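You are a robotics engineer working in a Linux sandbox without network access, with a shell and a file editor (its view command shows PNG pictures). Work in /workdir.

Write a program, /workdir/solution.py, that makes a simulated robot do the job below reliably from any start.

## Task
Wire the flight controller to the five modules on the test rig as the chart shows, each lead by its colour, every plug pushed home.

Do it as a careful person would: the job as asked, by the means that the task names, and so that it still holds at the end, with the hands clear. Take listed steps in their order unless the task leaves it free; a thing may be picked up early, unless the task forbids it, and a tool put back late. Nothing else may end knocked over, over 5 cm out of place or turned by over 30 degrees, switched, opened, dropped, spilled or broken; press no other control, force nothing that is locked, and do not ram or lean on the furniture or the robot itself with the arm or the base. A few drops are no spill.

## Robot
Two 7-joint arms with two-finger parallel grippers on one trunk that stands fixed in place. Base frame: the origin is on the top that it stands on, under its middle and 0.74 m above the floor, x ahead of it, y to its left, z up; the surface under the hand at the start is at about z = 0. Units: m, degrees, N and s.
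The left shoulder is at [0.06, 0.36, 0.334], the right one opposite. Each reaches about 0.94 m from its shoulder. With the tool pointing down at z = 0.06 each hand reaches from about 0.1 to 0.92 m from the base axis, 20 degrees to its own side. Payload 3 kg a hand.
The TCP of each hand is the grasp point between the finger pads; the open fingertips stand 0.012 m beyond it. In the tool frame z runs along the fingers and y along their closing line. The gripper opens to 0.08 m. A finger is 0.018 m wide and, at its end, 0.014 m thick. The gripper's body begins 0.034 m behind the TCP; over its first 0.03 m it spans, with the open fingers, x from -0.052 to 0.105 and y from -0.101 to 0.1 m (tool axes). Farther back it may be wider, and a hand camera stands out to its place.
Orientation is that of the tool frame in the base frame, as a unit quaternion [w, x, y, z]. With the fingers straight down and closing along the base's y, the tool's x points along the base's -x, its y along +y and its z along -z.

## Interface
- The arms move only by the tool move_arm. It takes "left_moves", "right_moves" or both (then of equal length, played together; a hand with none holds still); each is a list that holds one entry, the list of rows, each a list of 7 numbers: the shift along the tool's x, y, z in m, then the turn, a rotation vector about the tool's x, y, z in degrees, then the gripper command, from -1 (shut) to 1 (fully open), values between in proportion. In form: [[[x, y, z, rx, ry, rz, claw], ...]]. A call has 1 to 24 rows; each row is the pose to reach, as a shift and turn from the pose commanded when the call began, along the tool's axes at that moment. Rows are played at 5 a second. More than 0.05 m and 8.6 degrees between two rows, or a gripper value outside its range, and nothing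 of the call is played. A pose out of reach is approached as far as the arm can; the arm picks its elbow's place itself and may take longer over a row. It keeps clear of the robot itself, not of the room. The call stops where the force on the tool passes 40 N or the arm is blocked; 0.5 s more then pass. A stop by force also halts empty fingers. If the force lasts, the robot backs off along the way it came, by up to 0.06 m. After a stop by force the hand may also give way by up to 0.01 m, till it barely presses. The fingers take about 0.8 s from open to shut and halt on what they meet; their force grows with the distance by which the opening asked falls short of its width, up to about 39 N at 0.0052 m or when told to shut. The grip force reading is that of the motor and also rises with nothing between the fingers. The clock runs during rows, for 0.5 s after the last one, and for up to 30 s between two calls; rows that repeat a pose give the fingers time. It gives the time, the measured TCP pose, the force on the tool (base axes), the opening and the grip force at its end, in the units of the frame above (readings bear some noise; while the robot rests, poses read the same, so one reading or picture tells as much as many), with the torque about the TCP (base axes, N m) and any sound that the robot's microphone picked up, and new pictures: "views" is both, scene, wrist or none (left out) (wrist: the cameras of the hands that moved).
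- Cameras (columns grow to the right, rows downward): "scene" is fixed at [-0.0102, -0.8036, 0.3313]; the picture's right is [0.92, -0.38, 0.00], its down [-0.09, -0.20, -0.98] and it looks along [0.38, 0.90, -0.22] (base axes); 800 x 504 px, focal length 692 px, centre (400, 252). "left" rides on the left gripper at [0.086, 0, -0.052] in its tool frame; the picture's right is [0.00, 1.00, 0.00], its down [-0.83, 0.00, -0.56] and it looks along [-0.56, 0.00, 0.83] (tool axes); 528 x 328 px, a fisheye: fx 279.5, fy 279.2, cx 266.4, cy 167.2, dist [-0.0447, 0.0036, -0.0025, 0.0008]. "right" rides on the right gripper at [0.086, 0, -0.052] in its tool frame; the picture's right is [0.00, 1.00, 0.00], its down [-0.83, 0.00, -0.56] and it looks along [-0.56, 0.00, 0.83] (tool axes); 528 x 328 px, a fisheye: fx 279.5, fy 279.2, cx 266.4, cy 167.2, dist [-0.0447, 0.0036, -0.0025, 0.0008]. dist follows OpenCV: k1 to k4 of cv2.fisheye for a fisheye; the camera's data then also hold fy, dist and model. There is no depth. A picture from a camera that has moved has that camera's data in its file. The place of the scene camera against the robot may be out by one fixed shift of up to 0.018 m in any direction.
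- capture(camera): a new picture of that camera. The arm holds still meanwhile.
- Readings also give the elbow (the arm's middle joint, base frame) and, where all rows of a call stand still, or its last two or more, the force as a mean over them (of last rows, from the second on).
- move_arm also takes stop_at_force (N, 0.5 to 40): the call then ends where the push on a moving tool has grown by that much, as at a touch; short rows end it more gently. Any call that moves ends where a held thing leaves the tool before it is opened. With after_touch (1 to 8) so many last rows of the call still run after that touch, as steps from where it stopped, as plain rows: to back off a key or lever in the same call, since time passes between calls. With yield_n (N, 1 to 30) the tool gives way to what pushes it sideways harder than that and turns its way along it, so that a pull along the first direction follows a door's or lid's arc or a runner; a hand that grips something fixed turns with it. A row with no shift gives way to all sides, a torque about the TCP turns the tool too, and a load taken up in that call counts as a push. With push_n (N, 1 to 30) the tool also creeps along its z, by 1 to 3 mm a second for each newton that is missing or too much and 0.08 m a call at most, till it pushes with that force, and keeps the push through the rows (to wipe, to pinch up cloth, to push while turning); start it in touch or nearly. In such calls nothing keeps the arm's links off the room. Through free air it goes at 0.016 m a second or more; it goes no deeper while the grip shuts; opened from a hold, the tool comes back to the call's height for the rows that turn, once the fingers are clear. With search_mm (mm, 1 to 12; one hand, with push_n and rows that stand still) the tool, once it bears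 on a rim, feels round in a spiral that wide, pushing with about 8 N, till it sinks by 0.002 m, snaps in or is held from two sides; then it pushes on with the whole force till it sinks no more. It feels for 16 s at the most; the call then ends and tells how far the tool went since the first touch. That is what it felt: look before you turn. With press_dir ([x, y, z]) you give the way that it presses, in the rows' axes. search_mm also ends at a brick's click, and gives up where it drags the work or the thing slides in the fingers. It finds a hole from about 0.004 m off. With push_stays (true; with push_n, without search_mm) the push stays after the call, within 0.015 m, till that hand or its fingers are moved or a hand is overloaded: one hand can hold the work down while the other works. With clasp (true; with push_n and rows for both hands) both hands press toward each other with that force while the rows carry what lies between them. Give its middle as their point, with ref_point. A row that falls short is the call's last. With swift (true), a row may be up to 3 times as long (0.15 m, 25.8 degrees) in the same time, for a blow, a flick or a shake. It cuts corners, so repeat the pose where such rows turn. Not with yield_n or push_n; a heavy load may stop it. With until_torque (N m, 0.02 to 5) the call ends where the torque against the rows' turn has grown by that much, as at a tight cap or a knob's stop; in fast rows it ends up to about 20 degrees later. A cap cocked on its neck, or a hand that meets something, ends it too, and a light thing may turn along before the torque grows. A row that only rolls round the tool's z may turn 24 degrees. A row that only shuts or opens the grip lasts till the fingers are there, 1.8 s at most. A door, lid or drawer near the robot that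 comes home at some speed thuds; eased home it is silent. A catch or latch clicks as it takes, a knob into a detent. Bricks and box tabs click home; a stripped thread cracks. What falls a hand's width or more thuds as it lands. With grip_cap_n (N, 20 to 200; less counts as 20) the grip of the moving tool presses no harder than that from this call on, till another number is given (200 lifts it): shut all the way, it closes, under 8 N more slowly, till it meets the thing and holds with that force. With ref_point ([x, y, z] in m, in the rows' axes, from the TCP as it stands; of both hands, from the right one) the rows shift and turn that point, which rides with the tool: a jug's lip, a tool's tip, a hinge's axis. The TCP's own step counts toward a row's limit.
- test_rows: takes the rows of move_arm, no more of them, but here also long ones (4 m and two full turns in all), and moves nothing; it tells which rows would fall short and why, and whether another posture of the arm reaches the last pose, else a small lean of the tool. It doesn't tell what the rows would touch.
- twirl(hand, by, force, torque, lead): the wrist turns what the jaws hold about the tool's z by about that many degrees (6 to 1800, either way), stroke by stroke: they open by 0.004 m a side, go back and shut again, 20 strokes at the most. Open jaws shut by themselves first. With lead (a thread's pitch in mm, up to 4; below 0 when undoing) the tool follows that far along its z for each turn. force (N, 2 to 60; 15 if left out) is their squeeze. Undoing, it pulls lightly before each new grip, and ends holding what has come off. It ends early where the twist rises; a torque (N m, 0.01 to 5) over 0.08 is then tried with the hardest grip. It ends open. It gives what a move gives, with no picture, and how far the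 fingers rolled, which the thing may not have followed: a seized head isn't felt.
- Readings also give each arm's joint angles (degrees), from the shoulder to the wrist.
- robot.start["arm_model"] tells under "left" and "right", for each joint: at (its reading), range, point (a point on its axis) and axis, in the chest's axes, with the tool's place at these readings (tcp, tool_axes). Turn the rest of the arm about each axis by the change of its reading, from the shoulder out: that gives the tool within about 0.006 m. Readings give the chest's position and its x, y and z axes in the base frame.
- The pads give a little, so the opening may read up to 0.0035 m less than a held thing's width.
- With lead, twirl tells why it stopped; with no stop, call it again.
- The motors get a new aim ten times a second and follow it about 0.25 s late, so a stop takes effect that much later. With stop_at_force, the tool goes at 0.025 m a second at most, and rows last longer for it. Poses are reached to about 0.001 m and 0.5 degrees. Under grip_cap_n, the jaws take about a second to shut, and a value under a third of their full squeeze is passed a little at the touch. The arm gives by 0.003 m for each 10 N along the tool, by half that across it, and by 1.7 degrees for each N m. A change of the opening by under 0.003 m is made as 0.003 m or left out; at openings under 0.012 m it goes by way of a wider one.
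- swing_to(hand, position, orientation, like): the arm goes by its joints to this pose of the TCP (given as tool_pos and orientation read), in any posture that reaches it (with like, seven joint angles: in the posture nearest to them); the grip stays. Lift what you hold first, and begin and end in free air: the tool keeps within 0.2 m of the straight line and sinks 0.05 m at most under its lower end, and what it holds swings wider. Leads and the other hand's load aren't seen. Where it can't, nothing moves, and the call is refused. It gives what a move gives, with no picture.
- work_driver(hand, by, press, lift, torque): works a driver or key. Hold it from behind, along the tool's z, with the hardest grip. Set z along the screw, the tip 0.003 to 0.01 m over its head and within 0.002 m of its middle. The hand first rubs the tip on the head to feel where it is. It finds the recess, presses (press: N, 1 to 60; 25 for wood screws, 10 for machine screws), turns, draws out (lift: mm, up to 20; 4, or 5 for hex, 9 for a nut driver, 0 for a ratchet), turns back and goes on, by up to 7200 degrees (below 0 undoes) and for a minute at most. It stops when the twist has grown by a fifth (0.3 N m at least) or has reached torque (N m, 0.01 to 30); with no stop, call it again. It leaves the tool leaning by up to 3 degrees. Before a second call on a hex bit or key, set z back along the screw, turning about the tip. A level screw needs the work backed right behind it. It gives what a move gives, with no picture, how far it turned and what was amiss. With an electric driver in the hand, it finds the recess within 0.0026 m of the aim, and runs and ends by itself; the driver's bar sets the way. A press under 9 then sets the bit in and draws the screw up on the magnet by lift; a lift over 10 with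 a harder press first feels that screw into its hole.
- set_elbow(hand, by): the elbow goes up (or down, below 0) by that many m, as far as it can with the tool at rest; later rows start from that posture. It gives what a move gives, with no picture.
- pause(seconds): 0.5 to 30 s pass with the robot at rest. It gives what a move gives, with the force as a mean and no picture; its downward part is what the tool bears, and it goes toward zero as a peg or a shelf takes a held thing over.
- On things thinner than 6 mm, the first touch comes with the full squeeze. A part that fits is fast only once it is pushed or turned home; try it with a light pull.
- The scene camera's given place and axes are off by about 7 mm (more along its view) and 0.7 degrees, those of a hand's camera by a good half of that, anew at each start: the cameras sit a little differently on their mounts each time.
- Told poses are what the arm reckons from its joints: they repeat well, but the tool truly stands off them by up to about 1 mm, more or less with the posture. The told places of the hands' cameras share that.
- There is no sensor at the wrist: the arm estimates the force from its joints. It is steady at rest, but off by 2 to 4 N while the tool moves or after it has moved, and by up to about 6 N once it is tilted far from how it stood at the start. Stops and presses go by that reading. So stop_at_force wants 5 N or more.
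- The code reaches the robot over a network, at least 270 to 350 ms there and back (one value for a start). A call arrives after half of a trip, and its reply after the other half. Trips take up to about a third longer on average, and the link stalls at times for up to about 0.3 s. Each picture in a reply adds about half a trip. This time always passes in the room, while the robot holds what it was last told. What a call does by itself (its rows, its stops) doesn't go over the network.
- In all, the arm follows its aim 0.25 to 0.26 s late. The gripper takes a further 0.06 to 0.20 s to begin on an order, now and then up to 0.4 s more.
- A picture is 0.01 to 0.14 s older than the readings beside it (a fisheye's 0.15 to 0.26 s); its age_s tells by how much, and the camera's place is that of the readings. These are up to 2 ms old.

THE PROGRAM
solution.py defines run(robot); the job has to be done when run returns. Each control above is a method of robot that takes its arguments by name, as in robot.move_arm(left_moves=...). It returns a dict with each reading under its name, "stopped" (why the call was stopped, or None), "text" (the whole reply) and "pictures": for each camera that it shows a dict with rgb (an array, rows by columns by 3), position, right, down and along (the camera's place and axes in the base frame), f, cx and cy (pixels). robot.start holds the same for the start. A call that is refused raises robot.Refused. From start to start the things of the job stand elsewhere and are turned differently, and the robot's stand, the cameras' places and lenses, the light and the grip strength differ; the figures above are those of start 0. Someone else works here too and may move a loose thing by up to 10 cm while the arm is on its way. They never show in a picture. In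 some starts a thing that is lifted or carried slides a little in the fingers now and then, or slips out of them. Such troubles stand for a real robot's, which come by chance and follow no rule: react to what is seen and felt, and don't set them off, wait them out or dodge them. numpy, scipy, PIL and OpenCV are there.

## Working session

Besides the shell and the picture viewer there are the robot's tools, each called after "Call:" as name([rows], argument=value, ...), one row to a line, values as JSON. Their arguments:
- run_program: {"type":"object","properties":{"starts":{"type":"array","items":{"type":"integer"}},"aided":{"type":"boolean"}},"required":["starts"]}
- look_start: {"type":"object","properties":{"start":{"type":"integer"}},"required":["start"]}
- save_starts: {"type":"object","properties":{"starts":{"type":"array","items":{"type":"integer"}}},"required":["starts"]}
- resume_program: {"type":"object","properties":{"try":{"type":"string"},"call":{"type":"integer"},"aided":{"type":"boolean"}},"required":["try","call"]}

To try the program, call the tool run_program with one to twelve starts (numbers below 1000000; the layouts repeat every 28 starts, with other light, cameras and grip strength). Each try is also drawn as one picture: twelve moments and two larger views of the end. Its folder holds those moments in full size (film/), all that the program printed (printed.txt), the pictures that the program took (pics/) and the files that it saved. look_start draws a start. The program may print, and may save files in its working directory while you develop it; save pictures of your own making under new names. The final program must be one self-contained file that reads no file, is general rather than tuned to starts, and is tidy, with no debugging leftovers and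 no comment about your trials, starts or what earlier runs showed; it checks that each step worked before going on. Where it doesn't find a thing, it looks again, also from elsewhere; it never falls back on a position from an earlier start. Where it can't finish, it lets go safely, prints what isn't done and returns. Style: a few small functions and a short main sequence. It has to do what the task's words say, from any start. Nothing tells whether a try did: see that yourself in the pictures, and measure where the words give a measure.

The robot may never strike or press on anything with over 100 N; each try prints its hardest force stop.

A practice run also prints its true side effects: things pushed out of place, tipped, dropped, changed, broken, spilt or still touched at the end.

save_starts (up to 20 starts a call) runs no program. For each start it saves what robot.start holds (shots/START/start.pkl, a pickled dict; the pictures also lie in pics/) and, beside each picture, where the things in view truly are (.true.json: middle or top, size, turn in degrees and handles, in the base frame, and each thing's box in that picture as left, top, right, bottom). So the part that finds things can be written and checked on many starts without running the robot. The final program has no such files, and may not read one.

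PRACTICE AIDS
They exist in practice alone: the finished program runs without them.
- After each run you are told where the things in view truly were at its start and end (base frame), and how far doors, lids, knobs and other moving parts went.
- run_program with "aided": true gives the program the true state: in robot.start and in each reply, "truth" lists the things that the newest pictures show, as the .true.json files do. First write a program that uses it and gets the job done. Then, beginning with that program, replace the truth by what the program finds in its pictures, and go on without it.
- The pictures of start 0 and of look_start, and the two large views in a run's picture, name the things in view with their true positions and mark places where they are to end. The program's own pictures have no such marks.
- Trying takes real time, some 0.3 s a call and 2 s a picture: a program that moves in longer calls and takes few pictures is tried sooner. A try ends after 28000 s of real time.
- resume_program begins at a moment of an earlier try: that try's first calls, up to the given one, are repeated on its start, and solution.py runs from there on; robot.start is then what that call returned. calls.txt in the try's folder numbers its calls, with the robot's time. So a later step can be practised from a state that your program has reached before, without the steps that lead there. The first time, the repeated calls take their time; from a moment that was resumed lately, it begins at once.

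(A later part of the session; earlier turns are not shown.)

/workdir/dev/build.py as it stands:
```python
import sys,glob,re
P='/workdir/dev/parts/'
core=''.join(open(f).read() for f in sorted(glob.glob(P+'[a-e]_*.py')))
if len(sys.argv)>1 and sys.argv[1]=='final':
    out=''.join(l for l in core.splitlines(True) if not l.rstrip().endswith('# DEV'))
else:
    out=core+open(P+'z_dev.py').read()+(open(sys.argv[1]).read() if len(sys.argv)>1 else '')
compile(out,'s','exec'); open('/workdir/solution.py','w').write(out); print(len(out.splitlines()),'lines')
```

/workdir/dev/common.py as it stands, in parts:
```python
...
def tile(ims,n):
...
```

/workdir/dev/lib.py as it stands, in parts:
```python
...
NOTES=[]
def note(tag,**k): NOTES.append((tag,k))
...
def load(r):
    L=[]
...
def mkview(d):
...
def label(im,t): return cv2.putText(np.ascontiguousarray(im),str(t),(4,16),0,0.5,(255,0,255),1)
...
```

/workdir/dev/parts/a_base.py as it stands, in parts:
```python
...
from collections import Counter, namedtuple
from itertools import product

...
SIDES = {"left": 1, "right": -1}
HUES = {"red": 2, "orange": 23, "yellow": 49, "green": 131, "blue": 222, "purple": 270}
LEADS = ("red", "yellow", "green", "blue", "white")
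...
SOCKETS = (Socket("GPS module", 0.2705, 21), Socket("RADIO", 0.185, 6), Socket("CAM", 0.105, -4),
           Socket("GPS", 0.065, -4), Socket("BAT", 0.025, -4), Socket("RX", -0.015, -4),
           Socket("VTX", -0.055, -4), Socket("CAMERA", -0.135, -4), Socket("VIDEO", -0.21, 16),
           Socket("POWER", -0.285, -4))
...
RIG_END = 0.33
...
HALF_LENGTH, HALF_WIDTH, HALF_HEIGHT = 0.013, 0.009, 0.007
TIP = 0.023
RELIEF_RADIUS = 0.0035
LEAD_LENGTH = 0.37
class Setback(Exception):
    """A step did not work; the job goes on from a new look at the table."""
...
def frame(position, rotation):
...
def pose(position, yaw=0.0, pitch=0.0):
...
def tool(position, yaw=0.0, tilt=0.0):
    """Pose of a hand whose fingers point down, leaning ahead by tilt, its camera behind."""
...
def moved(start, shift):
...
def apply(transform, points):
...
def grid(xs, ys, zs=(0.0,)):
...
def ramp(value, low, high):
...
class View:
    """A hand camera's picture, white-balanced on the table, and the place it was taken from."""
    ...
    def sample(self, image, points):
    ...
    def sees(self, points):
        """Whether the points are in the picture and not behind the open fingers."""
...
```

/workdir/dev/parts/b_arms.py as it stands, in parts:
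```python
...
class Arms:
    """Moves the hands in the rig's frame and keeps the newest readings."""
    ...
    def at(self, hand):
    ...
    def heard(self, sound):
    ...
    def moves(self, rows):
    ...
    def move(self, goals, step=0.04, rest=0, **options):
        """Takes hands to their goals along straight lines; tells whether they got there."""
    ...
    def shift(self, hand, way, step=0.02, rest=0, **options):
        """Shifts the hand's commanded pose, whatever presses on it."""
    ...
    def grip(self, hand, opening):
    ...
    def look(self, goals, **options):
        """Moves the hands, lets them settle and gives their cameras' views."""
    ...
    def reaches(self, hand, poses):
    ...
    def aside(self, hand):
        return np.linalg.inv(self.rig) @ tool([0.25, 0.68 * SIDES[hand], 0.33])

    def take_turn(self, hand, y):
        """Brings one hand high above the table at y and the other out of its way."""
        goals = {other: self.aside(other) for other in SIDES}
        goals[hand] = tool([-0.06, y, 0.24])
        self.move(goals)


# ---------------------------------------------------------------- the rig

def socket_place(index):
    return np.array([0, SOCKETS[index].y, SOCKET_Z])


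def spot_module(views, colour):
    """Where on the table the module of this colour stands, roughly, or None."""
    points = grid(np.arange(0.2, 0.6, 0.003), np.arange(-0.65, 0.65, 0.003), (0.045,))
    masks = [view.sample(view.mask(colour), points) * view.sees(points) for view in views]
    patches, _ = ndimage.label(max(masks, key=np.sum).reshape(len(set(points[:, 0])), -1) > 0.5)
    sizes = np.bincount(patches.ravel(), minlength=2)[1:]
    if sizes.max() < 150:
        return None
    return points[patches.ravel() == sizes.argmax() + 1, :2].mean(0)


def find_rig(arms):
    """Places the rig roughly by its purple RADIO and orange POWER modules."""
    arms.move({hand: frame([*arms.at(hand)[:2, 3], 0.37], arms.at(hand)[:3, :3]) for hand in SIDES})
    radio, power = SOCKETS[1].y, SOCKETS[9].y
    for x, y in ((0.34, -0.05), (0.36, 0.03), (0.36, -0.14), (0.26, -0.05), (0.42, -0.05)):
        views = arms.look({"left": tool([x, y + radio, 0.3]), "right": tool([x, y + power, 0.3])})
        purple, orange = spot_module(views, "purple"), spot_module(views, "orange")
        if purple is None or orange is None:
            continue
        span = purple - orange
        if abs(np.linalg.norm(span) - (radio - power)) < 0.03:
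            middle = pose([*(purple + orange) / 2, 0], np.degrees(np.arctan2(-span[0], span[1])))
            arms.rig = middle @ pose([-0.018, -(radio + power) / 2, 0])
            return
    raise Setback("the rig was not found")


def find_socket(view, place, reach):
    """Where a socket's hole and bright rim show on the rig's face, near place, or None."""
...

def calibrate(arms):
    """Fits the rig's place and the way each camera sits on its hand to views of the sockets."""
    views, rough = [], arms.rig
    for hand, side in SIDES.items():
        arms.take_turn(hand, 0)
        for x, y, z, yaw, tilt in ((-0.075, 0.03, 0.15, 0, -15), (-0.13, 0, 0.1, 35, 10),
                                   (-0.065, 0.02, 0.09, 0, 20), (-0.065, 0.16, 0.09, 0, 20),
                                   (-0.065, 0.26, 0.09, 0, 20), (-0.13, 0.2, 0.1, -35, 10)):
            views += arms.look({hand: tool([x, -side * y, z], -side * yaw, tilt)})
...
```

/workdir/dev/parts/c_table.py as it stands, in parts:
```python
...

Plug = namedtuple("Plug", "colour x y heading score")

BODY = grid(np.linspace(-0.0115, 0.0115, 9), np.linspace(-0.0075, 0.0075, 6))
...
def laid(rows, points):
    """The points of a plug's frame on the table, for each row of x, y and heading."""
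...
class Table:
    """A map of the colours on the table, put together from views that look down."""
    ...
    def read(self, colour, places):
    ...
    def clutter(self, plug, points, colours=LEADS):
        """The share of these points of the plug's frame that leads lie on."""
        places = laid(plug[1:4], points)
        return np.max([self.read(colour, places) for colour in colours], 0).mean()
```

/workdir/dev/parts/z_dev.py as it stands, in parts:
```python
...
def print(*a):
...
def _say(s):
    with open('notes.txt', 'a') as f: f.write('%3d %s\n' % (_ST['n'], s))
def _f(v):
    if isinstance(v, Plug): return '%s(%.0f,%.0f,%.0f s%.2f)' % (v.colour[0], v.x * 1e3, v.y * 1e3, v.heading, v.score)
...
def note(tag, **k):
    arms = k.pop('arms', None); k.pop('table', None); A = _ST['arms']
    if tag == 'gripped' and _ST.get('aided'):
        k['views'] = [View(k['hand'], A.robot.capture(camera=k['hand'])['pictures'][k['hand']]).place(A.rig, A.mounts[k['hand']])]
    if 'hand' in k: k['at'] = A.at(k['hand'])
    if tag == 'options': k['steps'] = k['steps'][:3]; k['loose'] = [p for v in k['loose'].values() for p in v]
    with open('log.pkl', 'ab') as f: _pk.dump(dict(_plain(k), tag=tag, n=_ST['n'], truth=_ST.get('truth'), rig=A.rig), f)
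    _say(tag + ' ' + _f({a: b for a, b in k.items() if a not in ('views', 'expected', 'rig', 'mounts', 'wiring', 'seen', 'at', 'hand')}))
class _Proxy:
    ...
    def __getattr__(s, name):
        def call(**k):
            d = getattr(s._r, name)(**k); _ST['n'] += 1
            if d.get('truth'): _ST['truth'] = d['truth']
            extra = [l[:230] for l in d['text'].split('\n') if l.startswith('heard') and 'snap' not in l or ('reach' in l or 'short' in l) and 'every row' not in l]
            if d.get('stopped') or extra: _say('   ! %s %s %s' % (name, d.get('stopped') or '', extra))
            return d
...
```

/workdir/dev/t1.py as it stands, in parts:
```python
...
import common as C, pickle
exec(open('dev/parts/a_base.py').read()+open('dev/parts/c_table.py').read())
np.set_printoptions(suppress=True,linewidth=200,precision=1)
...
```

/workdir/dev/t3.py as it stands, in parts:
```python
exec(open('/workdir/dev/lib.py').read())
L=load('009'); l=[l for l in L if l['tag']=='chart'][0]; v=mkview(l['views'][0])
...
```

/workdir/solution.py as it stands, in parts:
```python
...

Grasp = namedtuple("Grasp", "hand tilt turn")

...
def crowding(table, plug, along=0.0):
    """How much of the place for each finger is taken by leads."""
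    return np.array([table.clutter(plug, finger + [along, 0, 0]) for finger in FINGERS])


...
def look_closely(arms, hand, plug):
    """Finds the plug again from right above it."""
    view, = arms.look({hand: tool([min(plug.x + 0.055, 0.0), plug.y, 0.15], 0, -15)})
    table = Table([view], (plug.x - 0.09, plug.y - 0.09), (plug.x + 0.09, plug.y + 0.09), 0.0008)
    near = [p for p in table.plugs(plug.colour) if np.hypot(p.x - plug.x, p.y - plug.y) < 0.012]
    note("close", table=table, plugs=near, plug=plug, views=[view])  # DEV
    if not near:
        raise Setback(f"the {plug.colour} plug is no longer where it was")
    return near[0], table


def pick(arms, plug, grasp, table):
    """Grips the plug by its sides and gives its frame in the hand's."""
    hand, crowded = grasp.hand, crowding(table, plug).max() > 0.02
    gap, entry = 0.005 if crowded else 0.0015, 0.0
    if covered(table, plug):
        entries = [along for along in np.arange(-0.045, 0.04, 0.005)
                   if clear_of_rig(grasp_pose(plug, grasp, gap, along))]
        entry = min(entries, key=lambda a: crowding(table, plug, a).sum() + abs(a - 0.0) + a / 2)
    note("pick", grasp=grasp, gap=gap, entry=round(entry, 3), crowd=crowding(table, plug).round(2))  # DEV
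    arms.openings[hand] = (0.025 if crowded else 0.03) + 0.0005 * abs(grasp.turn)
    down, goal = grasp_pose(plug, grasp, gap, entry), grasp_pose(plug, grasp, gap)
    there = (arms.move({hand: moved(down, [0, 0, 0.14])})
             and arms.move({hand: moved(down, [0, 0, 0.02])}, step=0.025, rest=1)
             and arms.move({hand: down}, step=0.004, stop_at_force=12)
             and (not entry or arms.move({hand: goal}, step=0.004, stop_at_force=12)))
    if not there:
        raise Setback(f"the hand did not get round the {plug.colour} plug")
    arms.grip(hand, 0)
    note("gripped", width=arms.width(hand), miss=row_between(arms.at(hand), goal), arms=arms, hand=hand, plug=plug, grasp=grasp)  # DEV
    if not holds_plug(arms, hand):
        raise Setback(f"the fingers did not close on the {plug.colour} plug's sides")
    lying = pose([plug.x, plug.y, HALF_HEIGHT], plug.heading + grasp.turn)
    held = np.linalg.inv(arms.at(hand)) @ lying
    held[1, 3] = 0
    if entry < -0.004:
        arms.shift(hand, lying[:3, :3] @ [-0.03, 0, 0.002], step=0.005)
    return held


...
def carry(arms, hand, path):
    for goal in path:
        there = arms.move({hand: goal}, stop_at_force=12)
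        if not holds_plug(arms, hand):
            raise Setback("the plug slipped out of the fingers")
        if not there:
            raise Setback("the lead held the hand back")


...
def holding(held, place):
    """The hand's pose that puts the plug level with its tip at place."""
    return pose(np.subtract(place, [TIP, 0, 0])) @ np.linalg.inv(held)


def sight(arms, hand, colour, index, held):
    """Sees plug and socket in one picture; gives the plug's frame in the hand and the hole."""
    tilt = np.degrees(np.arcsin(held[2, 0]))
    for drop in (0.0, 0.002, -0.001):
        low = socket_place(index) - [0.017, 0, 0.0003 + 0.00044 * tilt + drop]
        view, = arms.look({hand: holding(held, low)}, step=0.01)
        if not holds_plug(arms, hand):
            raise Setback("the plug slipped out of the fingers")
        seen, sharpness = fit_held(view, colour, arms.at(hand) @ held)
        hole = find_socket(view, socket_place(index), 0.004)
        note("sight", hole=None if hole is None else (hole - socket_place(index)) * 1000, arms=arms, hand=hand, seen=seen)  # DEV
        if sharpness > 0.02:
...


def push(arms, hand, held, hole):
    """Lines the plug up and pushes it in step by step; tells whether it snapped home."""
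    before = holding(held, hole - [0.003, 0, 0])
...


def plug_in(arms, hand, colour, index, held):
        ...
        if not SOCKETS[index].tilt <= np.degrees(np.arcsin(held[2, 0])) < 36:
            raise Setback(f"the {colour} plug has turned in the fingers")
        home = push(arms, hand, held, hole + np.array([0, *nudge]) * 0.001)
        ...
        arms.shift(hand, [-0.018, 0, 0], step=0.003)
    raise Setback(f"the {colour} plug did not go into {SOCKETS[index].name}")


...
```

View /workdir/pics/a.png

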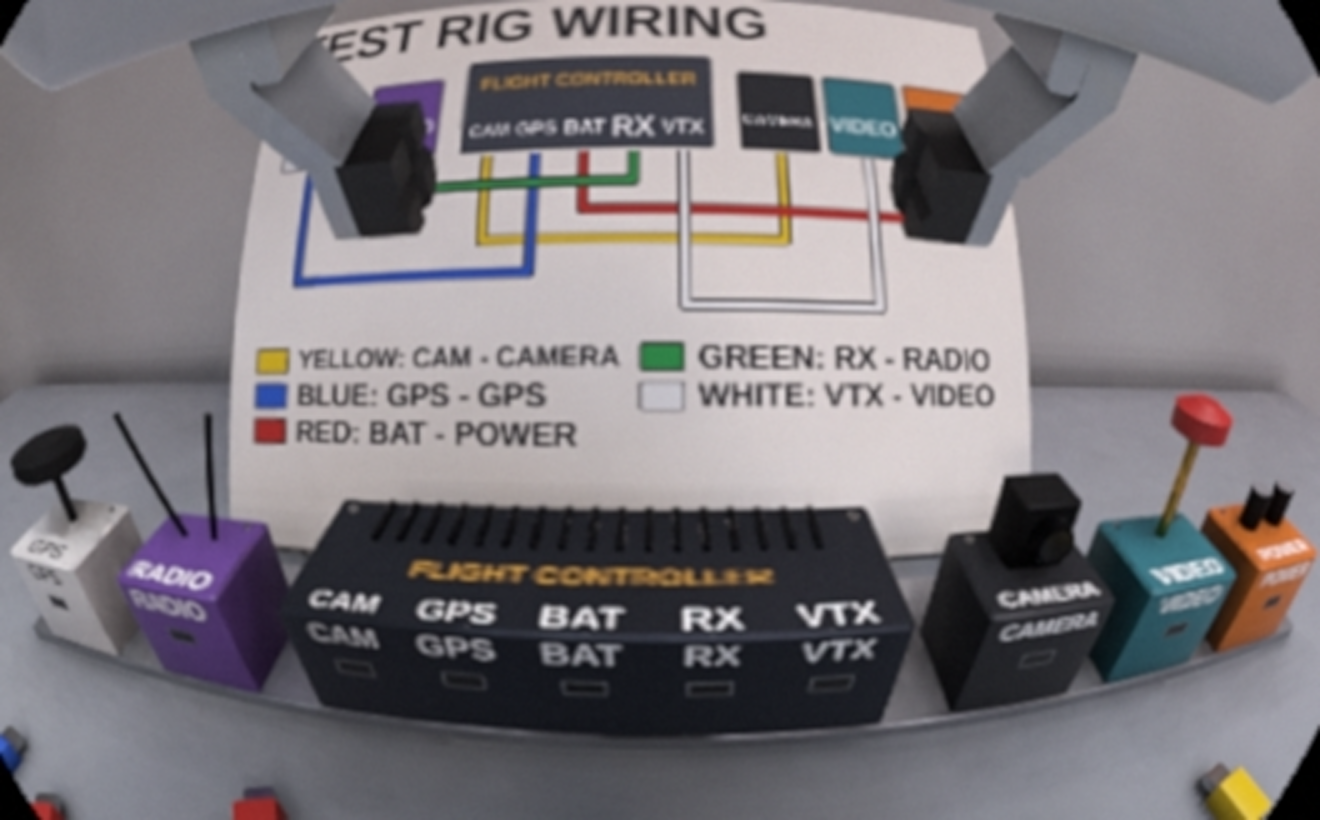

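```bash
cd /workdir/dev/parts; python3 - <<'E'
f='b_arms.py'; s=open(f).read()
s=s.replace('''        goals[hand] = tool([-0.06, y, 0.24])
        self.move(goals)
''','''        goals[hand] = tool([-0.06, y, 0.24])
        self.move(goals)
        for other in SIDES:
            self.raise_elbow(other)

    def raise_elbow(self, hand):
        """Keeps the arm from winding itself up over many moves."""
        self.reading = self.robot.set_elbow(hand=hand, by=0.3)
''')
s=s.replace("tool([0.25, 0.68 * SIDES[hand], 0.33])","tool([0.3, 0.68 * SIDES[hand], 0.33])")
a=s.index('def calibrate(arms)')
s=s[:a]+'''def fit_rig(arms, views, reaches):
    """Fits the rig's place and the way each camera sits on its hand to views of the sockets."""
    rough = arms.rig

    def adopt(values):
        arms.rig = rough @ pose([values[0], values[1], 0], np.degrees(values[2]))
        arms.mounts = dict(zip(SIDES, values[3:].reshape(2, 6)))
        for view in views:
            view.place(arms.rig, arms.mounts[view.hand])

    def misses(values):
        adopt(values)
        pixels = [view.pixels(place) - pixel for view, place, pixel in sightings]
        return np.r_[np.ravel(pixels), values[3:] * np.tile(np.repeat([75, 43], 3), 2)]

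    values = np.concatenate([np.zeros(3), *arms.mounts.values()])
    for reach in reaches:
        adopt(values)
        sightings = [(view, place, view.pixels(found))
                     for view, place in product(views, map(socket_place, range(len(SOCKETS))))
                     if (found := find_socket(view, place, reach)) is not None]
        values = least_squares(misses, values, loss="soft_l1", f_scale=0.5, x_scale=0.001).x
    good = np.linalg.norm(misses(values)[:-12].reshape(-1, 2), axis=1) < 1.5
    counts = Counter(sighting[0].hand for sighting, fits in zip(sightings, good) if fits)
    note("calibrated", values=values * 1000, counts=counts, total=len(good), rig=arms.rig, mounts=arms.mounts, views=views)  # DEV
    if counts[views[-1].hand] < 10:
        raise Setback("the sockets were not found")


def calibrate(arms):
    """Each hand views the sockets from afar and then from as near as a plug will be held."""
    views = []
    for hand, side in SIDES.items():
        arms.take_turn(hand, 0)
        for x, y, z, yaw, tilt in ((-0.075, 0.03, 0.2, 0, -10), (-0.13, 0.2, 0.1, -35, 10),
                                   (-0.065, 0.22, 0.09, 0, 20), (-0.13, 0, 0.1, 35, 10),
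                                   (-0.15, 0, 0.12, 0, 25), (-0.07, 0.02, 0.09, 0, 15)):
            views += arms.look({hand: tool([x, -side * y, z], -side * yaw, tilt)})
        fit_rig(arms, views, (0.018, 0.008, 0.003))
        for index, tilt in ((4, 22), (4 + side, 12), (4 + 2 * side, 22)):
            place = socket_place(index) + [-0.022, 0, 0.008]
            views += arms.look({hand: tool(place, 0, tilt)}, step=0.02)
        fit_rig(arms, views, (0.003,))
        arms.move({hand: tool([-0.06, 0, 0.1], 0, 15)})
        arms.move({hand: tool([-0.06, 0, 0.24])})


# ---------------------------------------------------------------- the chart

def chart_colours(view):
    """The colours of the ten lines under the chart's boxes, from left to right, or None."""
    def on_chart(y, up):
        return np.stack([0.11 + 0.585 * up, y, 0.81 * up], -1)

    y, up = np.meshgrid(np.arange(-0.32, 0.32, 0.001), np.arange(0.14, 0.34, 0.001))
    feet = []
    for colour in ("purple", "orange"):
        box = largest_patch(view.sample(view.mask(colour), on_chart(y, up)), 400)
        if box is None:
            return None
        feet.append([y[box].mean(), np.percentile(up[box], 2)])
    share, below = np.meshgrid(np.arange(-0.23, 1.07, 0.002), np.linspace(0.007, 0.013, 7))
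    line = feet[0] + share[..., None] * np.subtract(feet[1], feet[0])
    strip = on_chart(line[..., 0], line[..., 1] - below)
    shade = view.sample(view.rgb.min(2), strip).mean(0)
    ink = shade < 0.88 * ndimage.percentile_filter(shade, 80, 61)
    lines, _ = ndimage.label(ndimage.binary_closing(ink, np.ones(13)))
    colours = []
    for part, in ndimage.find_objects(lines):
        shares = {c: view.sample(view.mask(c), strip[:, part]).mean() for c in LEADS if c in HUES}
        colours.append(max(shares, key=shares.get) if max(shares.values()) > 0.2 else "white")
    note("chart", colours=colours, views=[view])  # DEV
    if sorted(colours[2:7]) == sorted(colours[:2] + colours[7:]) == sorted(LEADS):
        return colours
    return None


def read_chart(arms):
    """The colour of the lead that the chart shows for each socket."""
    for hand, y, z in (("right", 0, 0.32), ("right", -0.04, 0.3), ("left", 0, 0.32),
                       ("left", 0.05, 0.3), ("right", 0.08, 0.35), ("left", -0.08, 0.35)):
        arms.take_turn(hand, y)
        wiring = chart_colours(*arms.look({hand: tool([0.02, y, z], 0, 26)}))
        arms.move({hand: tool([-0.06, y, 0.26])})
        if wiring:
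            return wiring
    raise Setback("the chart could not be read")


'''
a=s.index('def spot_module'); b=s.index('def find_rig')
s=s[:a]+'''def largest_patch(mask, least):
    patches, _ = ndimage.label(mask > 0.5)
    sizes = np.bincount(patches.ravel(), minlength=2)[1:]
    return patches == sizes.argmax() + 1 if sizes.max() >= least else None


def spot_module(views, colour):
    """Where on the table the module of this colour stands, roughly, or None."""
    x, y = np.meshgrid(np.arange(0.2, 0.6, 0.003), np.arange(-0.65, 0.65, 0.003))
    points = np.stack([x, y, np.full_like(x, 0.045)], -1)
    masks = [view.sample(view.mask(colour), points) * view.sees(points) for view in views]
    patch = largest_patch(max(masks, key=np.sum), 150)
    return None if patch is None else points[patch, :2].mean(0)


'''+s[b:]
s=s.replace('''            arms.rig = middle @ pose([-0.018, -(radio + power) / 2, 0])
''','''            arms.rig = middle @ pose([-0.018, -(radio + power) / 2, 0])
            note("rough", views=views, place=arms.rig[:2, 3], x=x, y=y)  # DEV
''')
open(f,'w').write(s)

f='c_table.py'; s=open(f).read()
s=s.replace('''namedtuple("Plug", "colour x y heading score")''','''namedtuple("Plug", "colour x y heading score z", defaults=(0.0, HALF_HEIGHT))''')
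s=s.replace('''        return np.max([self.read(colour, places) for colour in colours], 0).mean()
''','''        return np.max([self.read(colour, places) for colour in colours], 0).mean()

    def cord(self, plug):
        """Places along the cord behind a plug, 4 mm apart, headed toward the plug."""
        ahead = grid(np.arange(-0.016, 0, 0.004), (-0.001, 0, 0.001))
        turns = np.arange(-20, 21, 4)
        row, trail = np.r_[laid(plug[1:4], grid((-0.018,), (0,)))[0, 0], plug.heading], []
        for _ in range(20):
            rows = row + np.outer(turns, [0, 0, 1])
            scores = self.read(plug.colour, laid(rows, ahead)).mean(1) - 0.003 * abs(turns)
            if scores.max() < 0.15:
                break
            row = rows[scores.argmax()]
            row[:2] = laid(row, grid((-0.004,), (0,)))[0, 0]
            trail.append(Plug(plug.colour, *row))
        return trail
''')
open(f,'w').write(s)
E
cat > d_hand.py <<'E'
# ---------------------------------------------------------------- picking up and laying down

Grasp = namedtuple("Grasp", "hand tilt turn")

HAND_OUTLINE = np.vstack([grid((-0.052,), np.linspace(-0.04, 0.04, 5), (-0.034, -0.1)),
                          grid((-0.042, 0.042), (-0.07, 0.07), (-0.034, -0.1)),
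                          grid((-0.033, 0.033), (-0.1, 0.1), (-0.034, -0.1)),
                          grid((0.105,), (-0.03, 0.03), (-0.05,)),
                          grid((-0.009, 0.009), (-0.032, 0.032), (0.012,))])
FINGER = grid(np.linspace(-0.012, 0.008, 11), np.linspace(0.013, 0.028, 8))
CARRY_Z = 0.075


def grasp_pose(plug, grasp, gap=0.0015, along=0.0):
    """The hand's pose round a plug, with the fingertips this far above its underside."""
    sin, cos = np.sin(np.radians(grasp.tilt)), np.cos(np.radians(grasp.tilt))
    place = [along - 0.003 - 0.012 * sin, 0, 0.012 * cos + 0.009 * abs(sin) + gap - HALF_HEIGHT]
    return pose([plug.x, plug.y, plug.z], plug.heading + grasp.turn) @ tool(place, 0, grasp.tilt)


def clear_of_rig(hand_pose, seated):
    """Whether the hand keeps off the modules and its fingers off the plugs in these sockets."""
    x, y, z = apply(hand_pose, HAND_OUTLINE).T
    on_rig = (abs(y) < RIG_END + 0.01) & (x > np.where(z > 0.065, 0.003, -0.005)) & (z < 0.15)
    x, y, _ = apply(hand_pose, grid((-0.009, 0.009), np.linspace(-0.03, 0.03, 7), (0.006,))).T
    return not on_rig.any() and not any(((x > -0.03) & (abs(y - SOCKETS[index].y) < 0.012)).any()
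                                        for index in seated)


def crowding(table, plug, along=0.0, inward=0.0):
    """How much of the place for each finger is taken by leads."""
    return np.array([table.clutter(plug, (FINGER + [along, -inward, 0]) * [1, side, 1])
                     for side in (1, -1)])


def covered(table, plug):
    return table.clutter(plug, BODY * 0.9, [c for c in LEADS if c != plug.colour]) > 0.04


def look_closely(arms, hand, plug):
    """Finds the plug again from right above it."""
    view, = arms.look({hand: tool([min(plug.x + 0.05, 0.0), plug.y, 0.15], 0, -22)})
    table = Table([view], (plug.x - 0.11, plug.y - 0.11), (plug.x + 0.11, plug.y + 0.11), 0.0008)
    near = [p for p in table.plugs(plug.colour) if np.hypot(p.x - plug.x, p.y - plug.y) < 0.012]
    note("close", table=table, plugs=near, plug=plug, views=[view])  # DEV
    if not near:
        raise Setback(f"the {plug.colour} plug is no longer where it was")
    return near[0], table


def close_on(arms, hand, down, goal, opening):
    """Comes down with the fingers so far open, slides along to the goal and shuts them."""
    arms.openings[hand] = opening
    there = (arms.move({hand: frame([*down[:2, 3], 0.16], down[:3, :3])})
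             and arms.move({hand: frame([*down[:2, 3], 0.065], down[:3, :3])}, step=0.025, rest=1)
             and arms.move({hand: moved(down, [0, 0, 0.01])}, stop_at_force=12)
             and arms.move({hand: down}, step=0.003, stop_at_force=12)
             and (down is goal or arms.move({hand: goal}, step=0.004, stop_at_force=12)))
    if not there:
        raise Setback("something was in the way of the fingers")
    arms.grip(hand, 0)


def holds_plug(arms, hand):
    return abs(arms.width(hand) - 0.0172) < 0.0013


def pick(arms, plug, grasp, table, seated):
    """Grips the plug by its sides, pushing aside a lead that lies on it; gives its frame in the hand."""
    crowded = crowding(table, plug).max() > 0.02
    gap, entry = 0.005 if crowded else 0.0015, 0.0
    down = goal = grasp_pose(plug, grasp, gap)
    if covered(table, plug):
        entries = [along for along in np.arange(-0.045, 0.04, 0.005)
                   if clear_of_rig(grasp_pose(plug, grasp, gap, along), seated)]
        entry = min(entries, key=lambda a: crowding(table, plug, a).sum() + abs(a), default=0.0)
        down = grasp_pose(plug, grasp, gap, entry)
    note("pick", grasp=grasp, gap=gap, entry=round(entry, 3), crowd=crowding(table, plug).round(2))  # DEV
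    close_on(arms, grasp.hand, down, goal, (0.025 if crowded else 0.03) + 0.0005 * abs(grasp.turn))
    note("gripped", width=arms.width(grasp.hand), hand=grasp.hand, plug=plug, grasp=grasp)  # DEV
    if not holds_plug(arms, grasp.hand):
        raise Setback(f"the fingers did not close on the {plug.colour} plug's sides")
    lying = pose([plug.x, plug.y, plug.z], plug.heading + grasp.turn)
    held = np.linalg.inv(arms.at(grasp.hand)) @ lying
    held[1, 3] = 0
    if entry < -0.004:
        arms.shift(grasp.hand, lying[:3, :3] @ [-0.03, 0, 0.002], step=0.005)
    return held


def carry_path(start, goal, lane=False):
    """Up, away from the rig for turning, behind the other leads if asked, and over the goal."""
    x, y = start[:2, 3]
    path = [frame([x, y, CARRY_Z], start[:3, :3])]
    if abs(start[0, 1]) > 0.2 or x > -0.055:
        path.append(frame([min(x, -0.12), y, CARRY_Z], start[:3, :3]))
    if lane:
        path += [frame([-0.17, y + share * (goal[1, 3] - y), CARRY_Z], goal[:3, :3])
                 for share in (0.3, 0.95)]
    return path + [frame([min(goal[0, 3], -0.055), goal[1, 3], CARRY_Z], goal[:3, :3])]


def carry(arms, hand, path):
    width = arms.width(hand)
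    for goal in path:
        there = arms.move({hand: goal}, stop_at_force=12)
        if arms.width(hand) < width - 0.002:
            raise Setback("the lead slipped out of the fingers")
        if not there:
            raise Setback("the lead held the hand back")


def free_spot(arms, hand, table, plug, anchor):
    """A clear place for the plug, well off the rig and within its lead's length of the anchor."""
    others = [colour for colour in LEADS if colour != plug.colour]
    room = grid(np.linspace(-0.03, 0.03, 13), np.linspace(-0.035, 0.035, 15))
    base = apply(np.linalg.inv(arms.rig), [0.06, 0.36 * SIDES[hand], 0])

    def cost(spot):
        span = np.hypot(spot.x - anchor[0], spot.y - anchor[1])
        stretch = np.hypot(spot.x - base[0], spot.y - base[1])
        return (10 * table.clutter(spot, room, others) + 10 * max(span - 0.26, 0.1 - span, 0)
                + 10 * max(stretch - 0.75, 0.36 - stretch, 0) + 0.5 * abs(spot.y)
                + 2 * np.hypot(spot.x - plug.x, spot.y - plug.y))

    return min((Plug(plug.colour, x, plug.y + y, np.clip(plug.heading / 2, -35, 35)) for x, y, _ in
                grid(np.arange(-0.2, -0.095, 0.01), np.arange(-0.15, 0.155, 0.015))), key=cost)


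def lay_down(arms, hand, goal):
    carry(arms, hand, carry_path(arms.at(hand), goal))
    arms.move({hand: moved(goal, [0, 0, 0.015])}, stop_at_force=8)
    arms.move({hand: goal}, step=0.002, stop_at_force=7)


def let_go(arms, hand):
    """Opens the fingers, lower down if they still hold a lead in the air, and raises the hand."""
    if arms.openings[hand] == 0:
        here = arms.at(hand)
        if arms.width(hand) > 0.002 and here[2, 3] > 0.055:
            arms.move({hand: frame([min(here[0, 3], -0.055), here[1, 3], 0.022], here[:3, :3])},
                      step=0.003, stop_at_force=8)
        arms.grip(hand, min(arms.width(hand) + 0.008, 0.08))
    arms.move({hand: moved(arms.at(hand), [-0.008, 0, 0.035])}, step=0.008)
    here = arms.at(hand)
    arms.move({hand: frame([min(here[0, 3], -0.06), here[1, 3], 0.2], here[:3, :3])})
    arms.raise_elbow(hand)


def tow(arms, hand, plug, table, seated, spot):
    """Pulls a plug that cannot be gripped where it lies to a clear spot, by its cord."""
    others = [colour for colour in LEADS if colour != plug.colour]
    holds = []
    for (count, place), turn, tilt in product(enumerate(table.cord(plug)), (0, 20, -20, 40, -40), (0, 15)):
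        place = place._replace(heading=place.heading + turn)
        goal = grasp_pose(place, Grasp(hand, tilt, 0), 0.0007, 0.003)
        if count > 0 and clear_of_rig(goal, seated):
            cost = (4 * crowding(table, place, 0.002, 0.007).sum() + 0.02 * count + 0.005 * abs(turn)
                    + 4 * table.clutter(place, grid(np.linspace(-0.01, 0.01, 9), (-0.003, 0, 0.003)), others)
                    + 0.005 * tilt)
            end = grasp_pose(spot, Grasp(hand, tilt, 0), 0.004, -0.022 - 0.004 * count)
            holds.append((cost, place, goal, end))
    for cost, place, goal, end in sorted(holds, key=lambda hold: hold[0])[:8]:
        out = pose([place.x, place.y, 0], place.heading)[:3, :3] @ [-0.04, 0, 0.004]
        out[0] = min(out[0], -0.01)
        if arms.reaches(hand, [moved(goal, [0, 0, 0.15]), goal, *carry_path(moved(goal, out), end), end]):
            note("tow", place=place, cost=cost, spot=spot, hand=hand)  # DEV
            close_on(arms, hand, goal, goal, 0.014)
            note("pinched", width=arms.width(hand))  # DEV
            if not 0.001 < arms.width(hand) < 0.0065:
                raise Setback(f"the fingers did not close on the {plug.colour} cord")
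            carry(arms, hand, [moved(goal, out)])
            return lay_down(arms, hand, end)
    raise Setback(f"the {plug.colour} cord offers no hold")


# ---------------------------------------------------------------- pushing a plug in

def fit_held(view, colour, expected):
    """A held plug's frame, from its black sleeve and its far top edge, or None."""
    mask = view.mask("pale" if colour == "white" else colour)
    value = view.rgb.max(2)
    arc = np.radians(np.linspace(-10, 190, 15))
    ring = np.stack([0 * arc, np.cos(arc), np.sin(arc)], 1)
    backs = grid((-HALF_LENGTH,), np.arange(-0.003, 0.003, 0.00015), np.arange(-0.009, 0.009, 0.00015))

    def round_sleeve(image, radius):
        return view.sample(image, apply(expected, backs[:, None] + ring * (RELIEF_RADIUS + radius)))

    inside, outside = round_sleeve(value, -0.0005), round_sleeve(value, 0.0005)
    darkness = 1 - round_sleeve(value, -0.0009).mean(1) / (round_sleeve(value, 0.0012).mean(1) + 0.01)
    sleeves = (outside - inside).mean(1) * ramp(darkness, 0, 0.6) * round_sleeve(mask, 0.0015).mean(1)
    back = backs[sleeves.argmax()]

    plugs = [expected @ pose(back, 0, pitch) @ pose([HALF_LENGTH, 0, 0]) for pitch in np.arange(-24, 24, 0.2)]
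    edge = grid((HALF_LENGTH,), np.linspace(-0.005, 0.005, 9), HALF_HEIGHT + np.array([-12, -4, 4, 12]) / 1e4)
    places = np.array([apply(plug, edge) for plug in plugs]).reshape(-1, 9, 4, 3)
    steps = [np.diff(view.sample(np.ascontiguousarray(channel), places[:, :, 1:3]))[..., 0].mean(1)
             for channel in cv2.split(view.rgb)]
    below, _, _, above = view.sample(mask, places).mean(1).T
    edges = np.linalg.norm(steps, axis=0) * below * (1 - above) ** 2
    note("held", back=back[1:] * 1000, pitch=edges.argmax() * 0.2 - 24, dark=darkness[sleeves.argmax()], sleeve=sleeves.max(), edge=edges.max(), views=[view], colour=colour, expected=expected)  # DEV
    if darkness[sleeves.argmax()] < 0.3 or edges.max() < 0.03:
        return None
    return plugs[edges.argmax()]


def holding(held, place):
    """The hand's pose that puts the plug level with its tip at place."""
    return pose(np.subtract(place, [TIP, 0, 0])) @ np.linalg.inv(held)


def lean(held):
    return np.degrees(np.arcsin(held[2, 0]))


def sight(arms, hand, colour, index, held):
    """Sees plug and socket in one picture; gives the plug's frame in the hand and the hole."""
    seen = None
    for drop in (0.001, 0.003, -0.001):
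        low = socket_place(index) - [0.017, 0, 0.00044 * lean(held) + drop]
        view, = arms.look({hand: holding(held, low)}, step=0.008)
        if not holds_plug(arms, hand):
            raise Setback("the plug slipped out of the fingers")
        seen = fit_held(view, colour, arms.at(hand) @ held)
        hole = find_socket(view, socket_place(index), 0.004)
        note("sight", hole=None if hole is None else (hole - socket_place(index)) * 1000, hand=hand, seen=seen)  # DEV
        if seen is not None:
            held = np.linalg.inv(arms.at(hand)) @ seen
            if not SOCKETS[index].tilt <= lean(held) < 36:
                raise Setback(f"the {colour} plug has turned in the fingers")
            if hole is not None:
                return held, hole
    return held, socket_place(index)


def feel(arms, hand, index, held):
    """Touches the wall under the socket with the tip, to learn how far it stands out."""
    wall = socket_place(index) - [0, 0, 0.011]
    arms.move({hand: holding(held, wall - [0.014, 0, 0])}, step=0.005)
    touched = not arms.shift(hand, [0.023, 0, 0], step=0.001, stop_at_force=6)
    depth = apply(arms.at(hand) @ held, [TIP, 0, 0])[0]
    note("feel", touched=touched, depth=depth * 1000)  # DEV
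    arms.shift(hand, [-0.012, 0, 0], step=0.004)
    if not touched or depth > 0.006:
        raise Setback("the plug has slid back in the fingers")
    return held @ pose([-depth, 0, 0])


def push(arms, hand, held, hole):
    """Lines the plug up and pushes it in step by step; tells whether it snapped home."""
    before = holding(held, hole - [0.003, 0, 0])
    arms.move({hand: holding(held, hole - [0.009, 0, 0])}, step=0.005)
    for _ in range(2):
        arms.move({hand: before}, step=0.003, rest=1)
        if np.linalg.norm((arms.at(hand) - before)[1:3, 3]) < 0.0004:
            break
    free = arms.force(hand)
    for step in (0.006, *[0.0025] * 12):
        arms.shift(hand, [step, 0, 0], step=0.001)
        depth = apply(arms.at(hand) @ held, [TIP, 0, 0])[0]
        force = free[0] - arms.force(hand)[0]
        note("push", depth=depth * 1000, force=arms.force(hand) - free, off=(arms.at(hand) - before)[1:3, 3] * 1000, snap=arms.heard("snap"))  # DEV
        if arms.heard("snap"):
            arms.shift(hand, [0.001, 0, 0])
            return True
        if force > 34 or arms.reading["stopped"] or (force > 17 and depth < 0.002):
            break
    return False


def plug_in(arms, hand, colour, index, held):
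    for attempt, nudge in enumerate(((0, 0), (0, 0), (0, -1), (0, 1), (1, 0), (-1, 0))):
        seen, hole = sight(arms, hand, colour, index, held)
        if attempt or abs(apply(np.linalg.inv(held) @ seen, [TIP, 0, 0])[2]) > 0.002:
            seen, hole = sight(arms, hand, colour, index, feel(arms, hand, index, seen))
        held = seen
        home = push(arms, hand, held, hole + np.array([0, *nudge]) * 0.0013)
        arms.shift(hand, [arms.force(hand)[0] * 0.0003, 0, 0], step=0.003)
        if home:
            arms.grip(hand, 0.025)
            return
        arms.shift(hand, [-0.018, 0, 0], step=0.003)
    raise Setback(f"the {colour} plug did not go into {SOCKETS[index].name}")


E
cat > e_plan.py <<'E'
# ---------------------------------------------------------------- the job

Step = namedtuple("Step", "cost plug socket anchor")


def standing_out(view, colour, index):
    """How far the back of a plug in this socket stands from the face, or None without a plug."""
    xs = np.arange(-0.008, -0.05, -0.0005)
    top = grid(xs, (-0.006, -0.005, 0.005, 0.006), (HALF_HEIGHT,)) + socket_place(index)
    fill = view.sample(view.mask(colour), top).reshape(len(xs), -1).mean(1)
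    if fill[(xs < -0.012) & (xs > -0.022)].mean() < 0.6:
        return None
    return -xs[np.argmax((fill < 0.5) & (xs < -0.02))]


def survey(arms, wiring, elsewhere):
    """Looks down on table and sockets; gives the map and the sockets that hold their plug."""
    arms.openings = {hand: 0.08 for hand in SIDES}
    x, y, z, tilt = ((-0.03, 0, 0.26, -30), (-0.1, 0.04, 0.24, -15), (-0.1, -0.04, 0.3, -28))[elsewhere % 3]
    views = []
    for left, right in ((0.35, -0.12), (0.12, -0.35)):
        views += arms.look({"left": tool([x, y + left, z], 0, tilt),
                            "right": tool([x, y + right, z], 0, tilt)})
    table = Table(views, (-0.36, -0.62), (0.08, 0.62), 0.0015)
    outs = [standing_out(min(views, key=lambda v: abs(v.camera[1, 3] - SOCKETS[index].y)), colour, index)
            for index, colour in enumerate(wiring)]
    note("survey", table=table, views=views, outs=[o and round(o * 1000, 1) for o in outs], wiring=wiring)  # DEV
    return table, [index for index, out in enumerate(outs) if out is not None]


def hindrance(table, wiring, loose, first, later):
    """How much harder the later lead gets to wire when the first is wired before it."""
    left, right = (SOCKETS[i].y for i, colour in enumerate(wiring) if colour == first)
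    depth = np.sqrt(LEAD_LENGTH ** 2 - (left - right) ** 2) / 2
    angle = np.linspace(0, np.pi, 50)
    loop = np.stack([-0.034 - depth * np.sin(angle), (left + right + (left - right) * np.cos(angle)) / 2], 1)
    goals = [SOCKETS[i].y for i, colour in enumerate(wiring) if colour == later]
    travel = abs(np.mean(goals) - np.mean([plug.y for plug in loose[later]]))
    cost = 0.0
    for plug in loose[later]:
        inside = right < plug.y < left and plug.x > np.interp(plug.y, loop[::-1, 1], loop[::-1, 0])
        gap = np.hypot(*(loop - [plug.x, plug.y]).T).min()
        cost += inside * (0.3 + 4 * travel) + np.exp(-(gap / 0.025) ** 2)
    for plug in loose[first]:
        cost += min(table.clutter(plug, BODY, [later]) * 15, 2.5)
        cost += min(table.clutter(plug, np.vstack([FINGER, FINGER * [1, -1, 1]]), [later]) * 5, 0.6)
    return cost


def next_step(table, wiring, seated, setbacks):
    """The plug to take next and its socket, so that the leads get least in each other's way."""
    wanted = Counter(colour for index, colour in enumerate(wiring) if index not in seated)
    loose = {colour: sorted(table.plugs(colour)[:count], key=lambda plug: -plug.y)
             for colour, count in wanted.items()}
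    loose = {colour: plugs for colour, plugs in loose.items() if plugs}
    costs = {pair: hindrance(table, wiring, loose, *pair) for pair in permutations(loose, 2)}
    steps = []
    for colour, plugs in loose.items():
        cost = setbacks[colour] // 3 * 4 + min(sum(costs[pair] for pair in combinations(order, 2))
                                               for order in permutations(loose) if order[0] == colour)
        ends = [index for index, c in enumerate(wiring) if c == colour]
        if wanted[colour] == 1:
            taken, free = sorted(ends, key=lambda index: index not in seated)
            steps.append(Step(cost - 3, plugs[0], free, (-0.034, SOCKETS[taken].y)))
        elif len(plugs) == 2:
            for plug, other, index, side in zip(plugs, plugs[::-1], ends, (1, -1)):
                ahead = side * (SOCKETS[index].y - other.y)
                steps.append(Step(cost + 3 * (ahead < 0.04) + ahead + covered(table, plug), plug, index,
                                  (other.x, other.y)))
        else:
            index = min(ends, key=lambda i: abs(SOCKETS[i].y - plugs[0].y))
            steps.append(Step(cost + 10, plugs[0], index, (plugs[0].x - 0.1, plugs[0].y)))
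    note("options", loose=loose, steps=[s[:3] for s in sorted(steps, key=lambda step: step.cost)])  # DEV
    return min(steps, key=lambda step: step.cost, default=None)


def handiest(arms, *places):
    """The hands, first the one that has these places best within its reach."""
    places = apply(arms.rig, places)[:, :2]
    return sorted(SIDES, key=lambda hand: abs(
        np.linalg.norm(places - [0.06, 0.36 * SIDES[hand]], axis=1) - 0.58).max())


def choose_grasp(arms, step, seated, lane):
    """A hand and its lean that can both pick the plug and push it into the socket, or None."""
    plug, place = step.plug, socket_place(step.socket)
    tilts = [tilt for tilt in (12, 22, 25, 0) if tilt >= SOCKETS[step.socket].tilt + 3]
    turns = dict.fromkeys(-np.clip(plug.heading, -turn, turn) for turn in (0, 12, 25))
    for hand in handiest(arms, [plug.x, plug.y, 0], place):
        grasps = [Grasp(hand, tilt, turn) for turn, tilt in product(turns, tilts)]
        grasps = [grasp for grasp in grasps if clear_of_rig(grasp_pose(plug, grasp), seated)]
        if grasps:
            arms.take_turn(hand, np.clip(plug.y, -0.3, 0.3))
        for grasp in grasps:
            start, goal = grasp_pose(plug, grasp), tool(place + [-0.017, 0, 0.008], 0, grasp.tilt)
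            if arms.reaches(hand, [moved(start, [0, 0, 0.14]), start, *carry_path(start, goal, lane), goal]):
                return grasp
    return None


def connect(arms, step, grasp, chart, seated, lane):
    hand = grasp.hand
    plug, table = look_closely(arms, hand, step.plug)
    try:
        held = pick(arms, plug, grasp, table, seated)
        try:
            goal = holding(held, socket_place(step.socket) - [0.017, 0, 0])
            carry(arms, hand, carry_path(arms.at(hand), goal, lane))
            plug_in(arms, hand, plug.colour, step.socket, held)
        except Setback as setback:
            if holds_plug(arms, hand):
                print(f"{setback}; laying it down")
                here = plug._replace(x=arms.at(hand)[0, 3], y=arms.at(hand)[1, 3], heading=0)
                spot = free_spot(arms, hand, chart, here, step.anchor)
                lay_down(arms, hand, grasp_pose(spot, grasp._replace(turn=0)))
            raise
    finally:
        let_go(arms, hand)


def clear(arms, step, chart, seated):
    hand = handiest(arms, [step.plug.x - 0.05, step.plug.y, 0])[0]
    arms.take_turn(hand, np.clip(step.plug.y, -0.3, 0.3))
    plug, table = look_closely(arms, hand, step.plug)
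    try:
        tow(arms, hand, plug, table, seated, free_spot(arms, hand, chart, plug, step.anchor))
    finally:
        let_go(arms, hand)


def wire(arms, wiring):
    """Works plug by plug, each time from a new look; gives the sockets that stay empty."""
    setbacks, misses = Counter(), 0
    for _ in range(24):
        table, seated = survey(arms, wiring, misses)
        if len(seated) == len(SOCKETS) or misses > 3:
            break
        step = next_step(table, wiring, seated, setbacks)
        if step is None:
            misses += 1
            continue
        misses, colour = 0, step.plug.colour
        lane = len([i for i in seated if wiring[i] == colour]) == 0 and abs(SOCKETS[step.socket].y - step.anchor[1]) > 0.27
        try:
            grasp = None if setbacks[colour] % 3 == 2 else choose_grasp(arms, step, seated, lane)
            if grasp is None:
                setbacks[colour] += 1
                clear(arms, step, table, seated)
            else:
                connect(arms, step, grasp, table, seated, lane)
                setbacks[colour] = 0
        except Setback as setback:
            print(setback)
            setbacks[colour] += 1
    return [socket.name for index, socket in enumerate(SOCKETS) if index not in seated]


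def run(robot):
    arms = Arms(robot)
    try:
        find_rig(arms)
        calibrate(arms)
        empty = wire(arms, read_chart(arms))
        print(f"Not plugged in: {', '.join(empty)}." if empty else "All five leads are plugged in.")
    except Setback as setback:
        print(f"No lead is plugged in: {setback}.")
    arms.move({hand: arms.aside(hand) for hand in SIDES})
E
sed -i 's/^from itertools import product/from itertools import combinations, permutations, product/' a_base.py
python3 - <<'E'
f='z_dev.py'; s=open(f).read()
s=s.replace("if d.get('stopped') or extra:","if name != 'set_elbow' and (d.get('stopped') or extra):")
s=s.replace("    if tag == 'gripped' and _ST.get('aided'):\n        k['views'] = [View(k['hand'], A.robot.capture(camera=k['hand'])['pictures'][k['hand']]).place(A.rig, A.mounts[k['hand']])]\n","")
s=s.replace("f.write('%3d %s\\n' % (_ST['n'], s))","f.write('%3d %s\\n' % (_ST['n'], s))")
s=s.replace("l[:230]","l[:150]")
open(f,'w').write(s)
E
cd /workdir; python3 dev/build.py; cat > dev/t4.py <<'E'
exec(open('/workdir/dev/lib.py').read())
L=load('009')
for i,l in enumerate(L):
    if l['tag']=='held':
        v=mkview(l['views'][0]); T=fit_held(v,l['colour'],l['expected']); k=NOTES[-1][1]
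        print(l['n'],l['colour'],k['back'],'%.1f dark %.2f sl %.2f edge %.2f'%(k['pitch'],k['dark'],k['sleeve'],k['edge']))
    if l['tag']=='survey':
        V=[mkview(v) for v in l['views']]; W=l['wiring']
        outs=[standing_out(min(V,key=lambda v:abs(v.camera[1,3]-SOCKETS[j].y)),c,j) for j,c in enumerate(W)]
        T=Table(V,(-0.36,-0.62),(0.08,0.62),0.0015); t=time.time(); st=next_step(T,W,[j for j,o in enumerate(outs) if o],Counter())
        print(l['n'],[o and round(o*1000,1) for o in outs].__str__().replace('np.float64',''),st and (st.plug.colour,st.socket,round(st.cost,1)),'%.1fs'%(time.time()-t), st and len(T.cord(st.plug)))
E
python3 dev/t4.py
```

```text
966 lines
23 [None, None, None, None, None, None, None, None, None, None] ('yellow', 2, np.float64(2.3)) 0.3s 20
36 blue [ 1.05 -0.45] 0.8 dark 0.90 sl 0.41 edge 0.26
54 [None, None, None, (28.0), None, None, None, None, None, None] ('yellow', 2, np.float64(2.3)) 0.3s 20
66 blue [ 0.9  -1.95] -0.4 dark 0.85 sl 0.53 edge 0.11
85 [(28.0), None, None, (27.5), None, None, None, None, None, None] ('yellow', 2, np.float64(2.3)) 0.2s 20
96 white [ 1.05 -0.75] 0.2 dark 0.89 sl 0.79 edge 1.09
115 [(27.0), None, None, (28.0), None, None, None, None, (26.5), None] ('white', 6, np.float64(-1.0)) 0.2s 20
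127 white [ 1.5  -0.75] -0.2 dark 0.91 sl 0.76 edge 1.43
145 [(27.5), None, None, (28.0), None, None, (26.5), None, (26.5), None] ('yellow', 2, np.float64(0.7)) 0.2s 20
160 green [ 1.05 -1.05] 0.0 dark 0.88 sl 0.43 edge 0.27
180 [(27.5), (28.0), None, (28.0), None, None, (27.0), None, (27.0), None] ('green', 5, np.float64(-0.8)) 0.2s 20
194 green [1.05 3.3 ] -2.8 dark 0.85 sl 0.26 edge 0.63
195 green [0.15 3.6 ] -8.4 dark 0.81 sl 0.17 edge 0.42
215 green [0.15 2.85] -8.4 dark 0.86 sl 0.25 edge 0.39
232 [(27.5), (27.0), None, (27.5), None, (27.5), (27.0), None, (27.0), None] ('yellow', 2, np.float64(0.5)) 0.1s 20
259 yellow [ 1.35 -0.6 ] 0.2 dark 0.91 sl 0.70 edge 0.74
278 [(26.5), (27.0), (28.0), (27.5), None, (28.5), (27.5), None, (27.5), None] ('yellow', 7, np.float64(-2.8)) 0.1s 20
283 [(27.5), (27.0), (28.0), (27.5), None, (27.5), (26.5), None, (26.5), None] ('yellow', 7, np.float64(-2.8)) 0.1s 20
288 [(27.5), (27.0), (28.0), (27.5), None, (28.5), (27.5), None, (27.0), None] ('yellow', 7, np.float64(-2.8)) 0.1s 20
304 red [ 1.05 -1.65] 2.4 dark 0.85 sl 0.47 edge 0.15
321 [(27.0), (27.0), (28.5), (28.0), None, (27.5), (27.0), None, (27.0), (28.0)] ('yellow', 7, np.float64(-2.0)) 0.1s 20
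335 [(27.0), (26.5), (28.0), (27.0), None, (28.5), (27.5), None, (27.5), (28.5)] ('red', 4, np.float64(-1.9)) 0.1s 20
361 red [0.9 1.5] -4.2 dark 0.84 sl 0.49 edge 0.73
378 [(27.0), (27.0), (28.5), (27.5), (27.5), (28.0), (27.0), None, (27.0), (29.0)] ('yellow', 7, -3) 0.0s 20
383 [(27.5), (27.0), (29.0), (28.0), (28.0), (28.0), (26.5), None, (27.5), (28.5)] ('yellow', 7, -3) 0.0s 20
388 [(27.0), (27.5), (28.5), (28.0), (28.0), (27.5), (26.0), None, (26.5), (28.5)] ('yellow', 7, -3) 0.1s 20
393 [(27.0), (27.0), (28.5), (28.0), (28.0), (27.5), (27.0), None, (27.0), (28.5)] ('yellow', 7, -3) 0.0s 20
```

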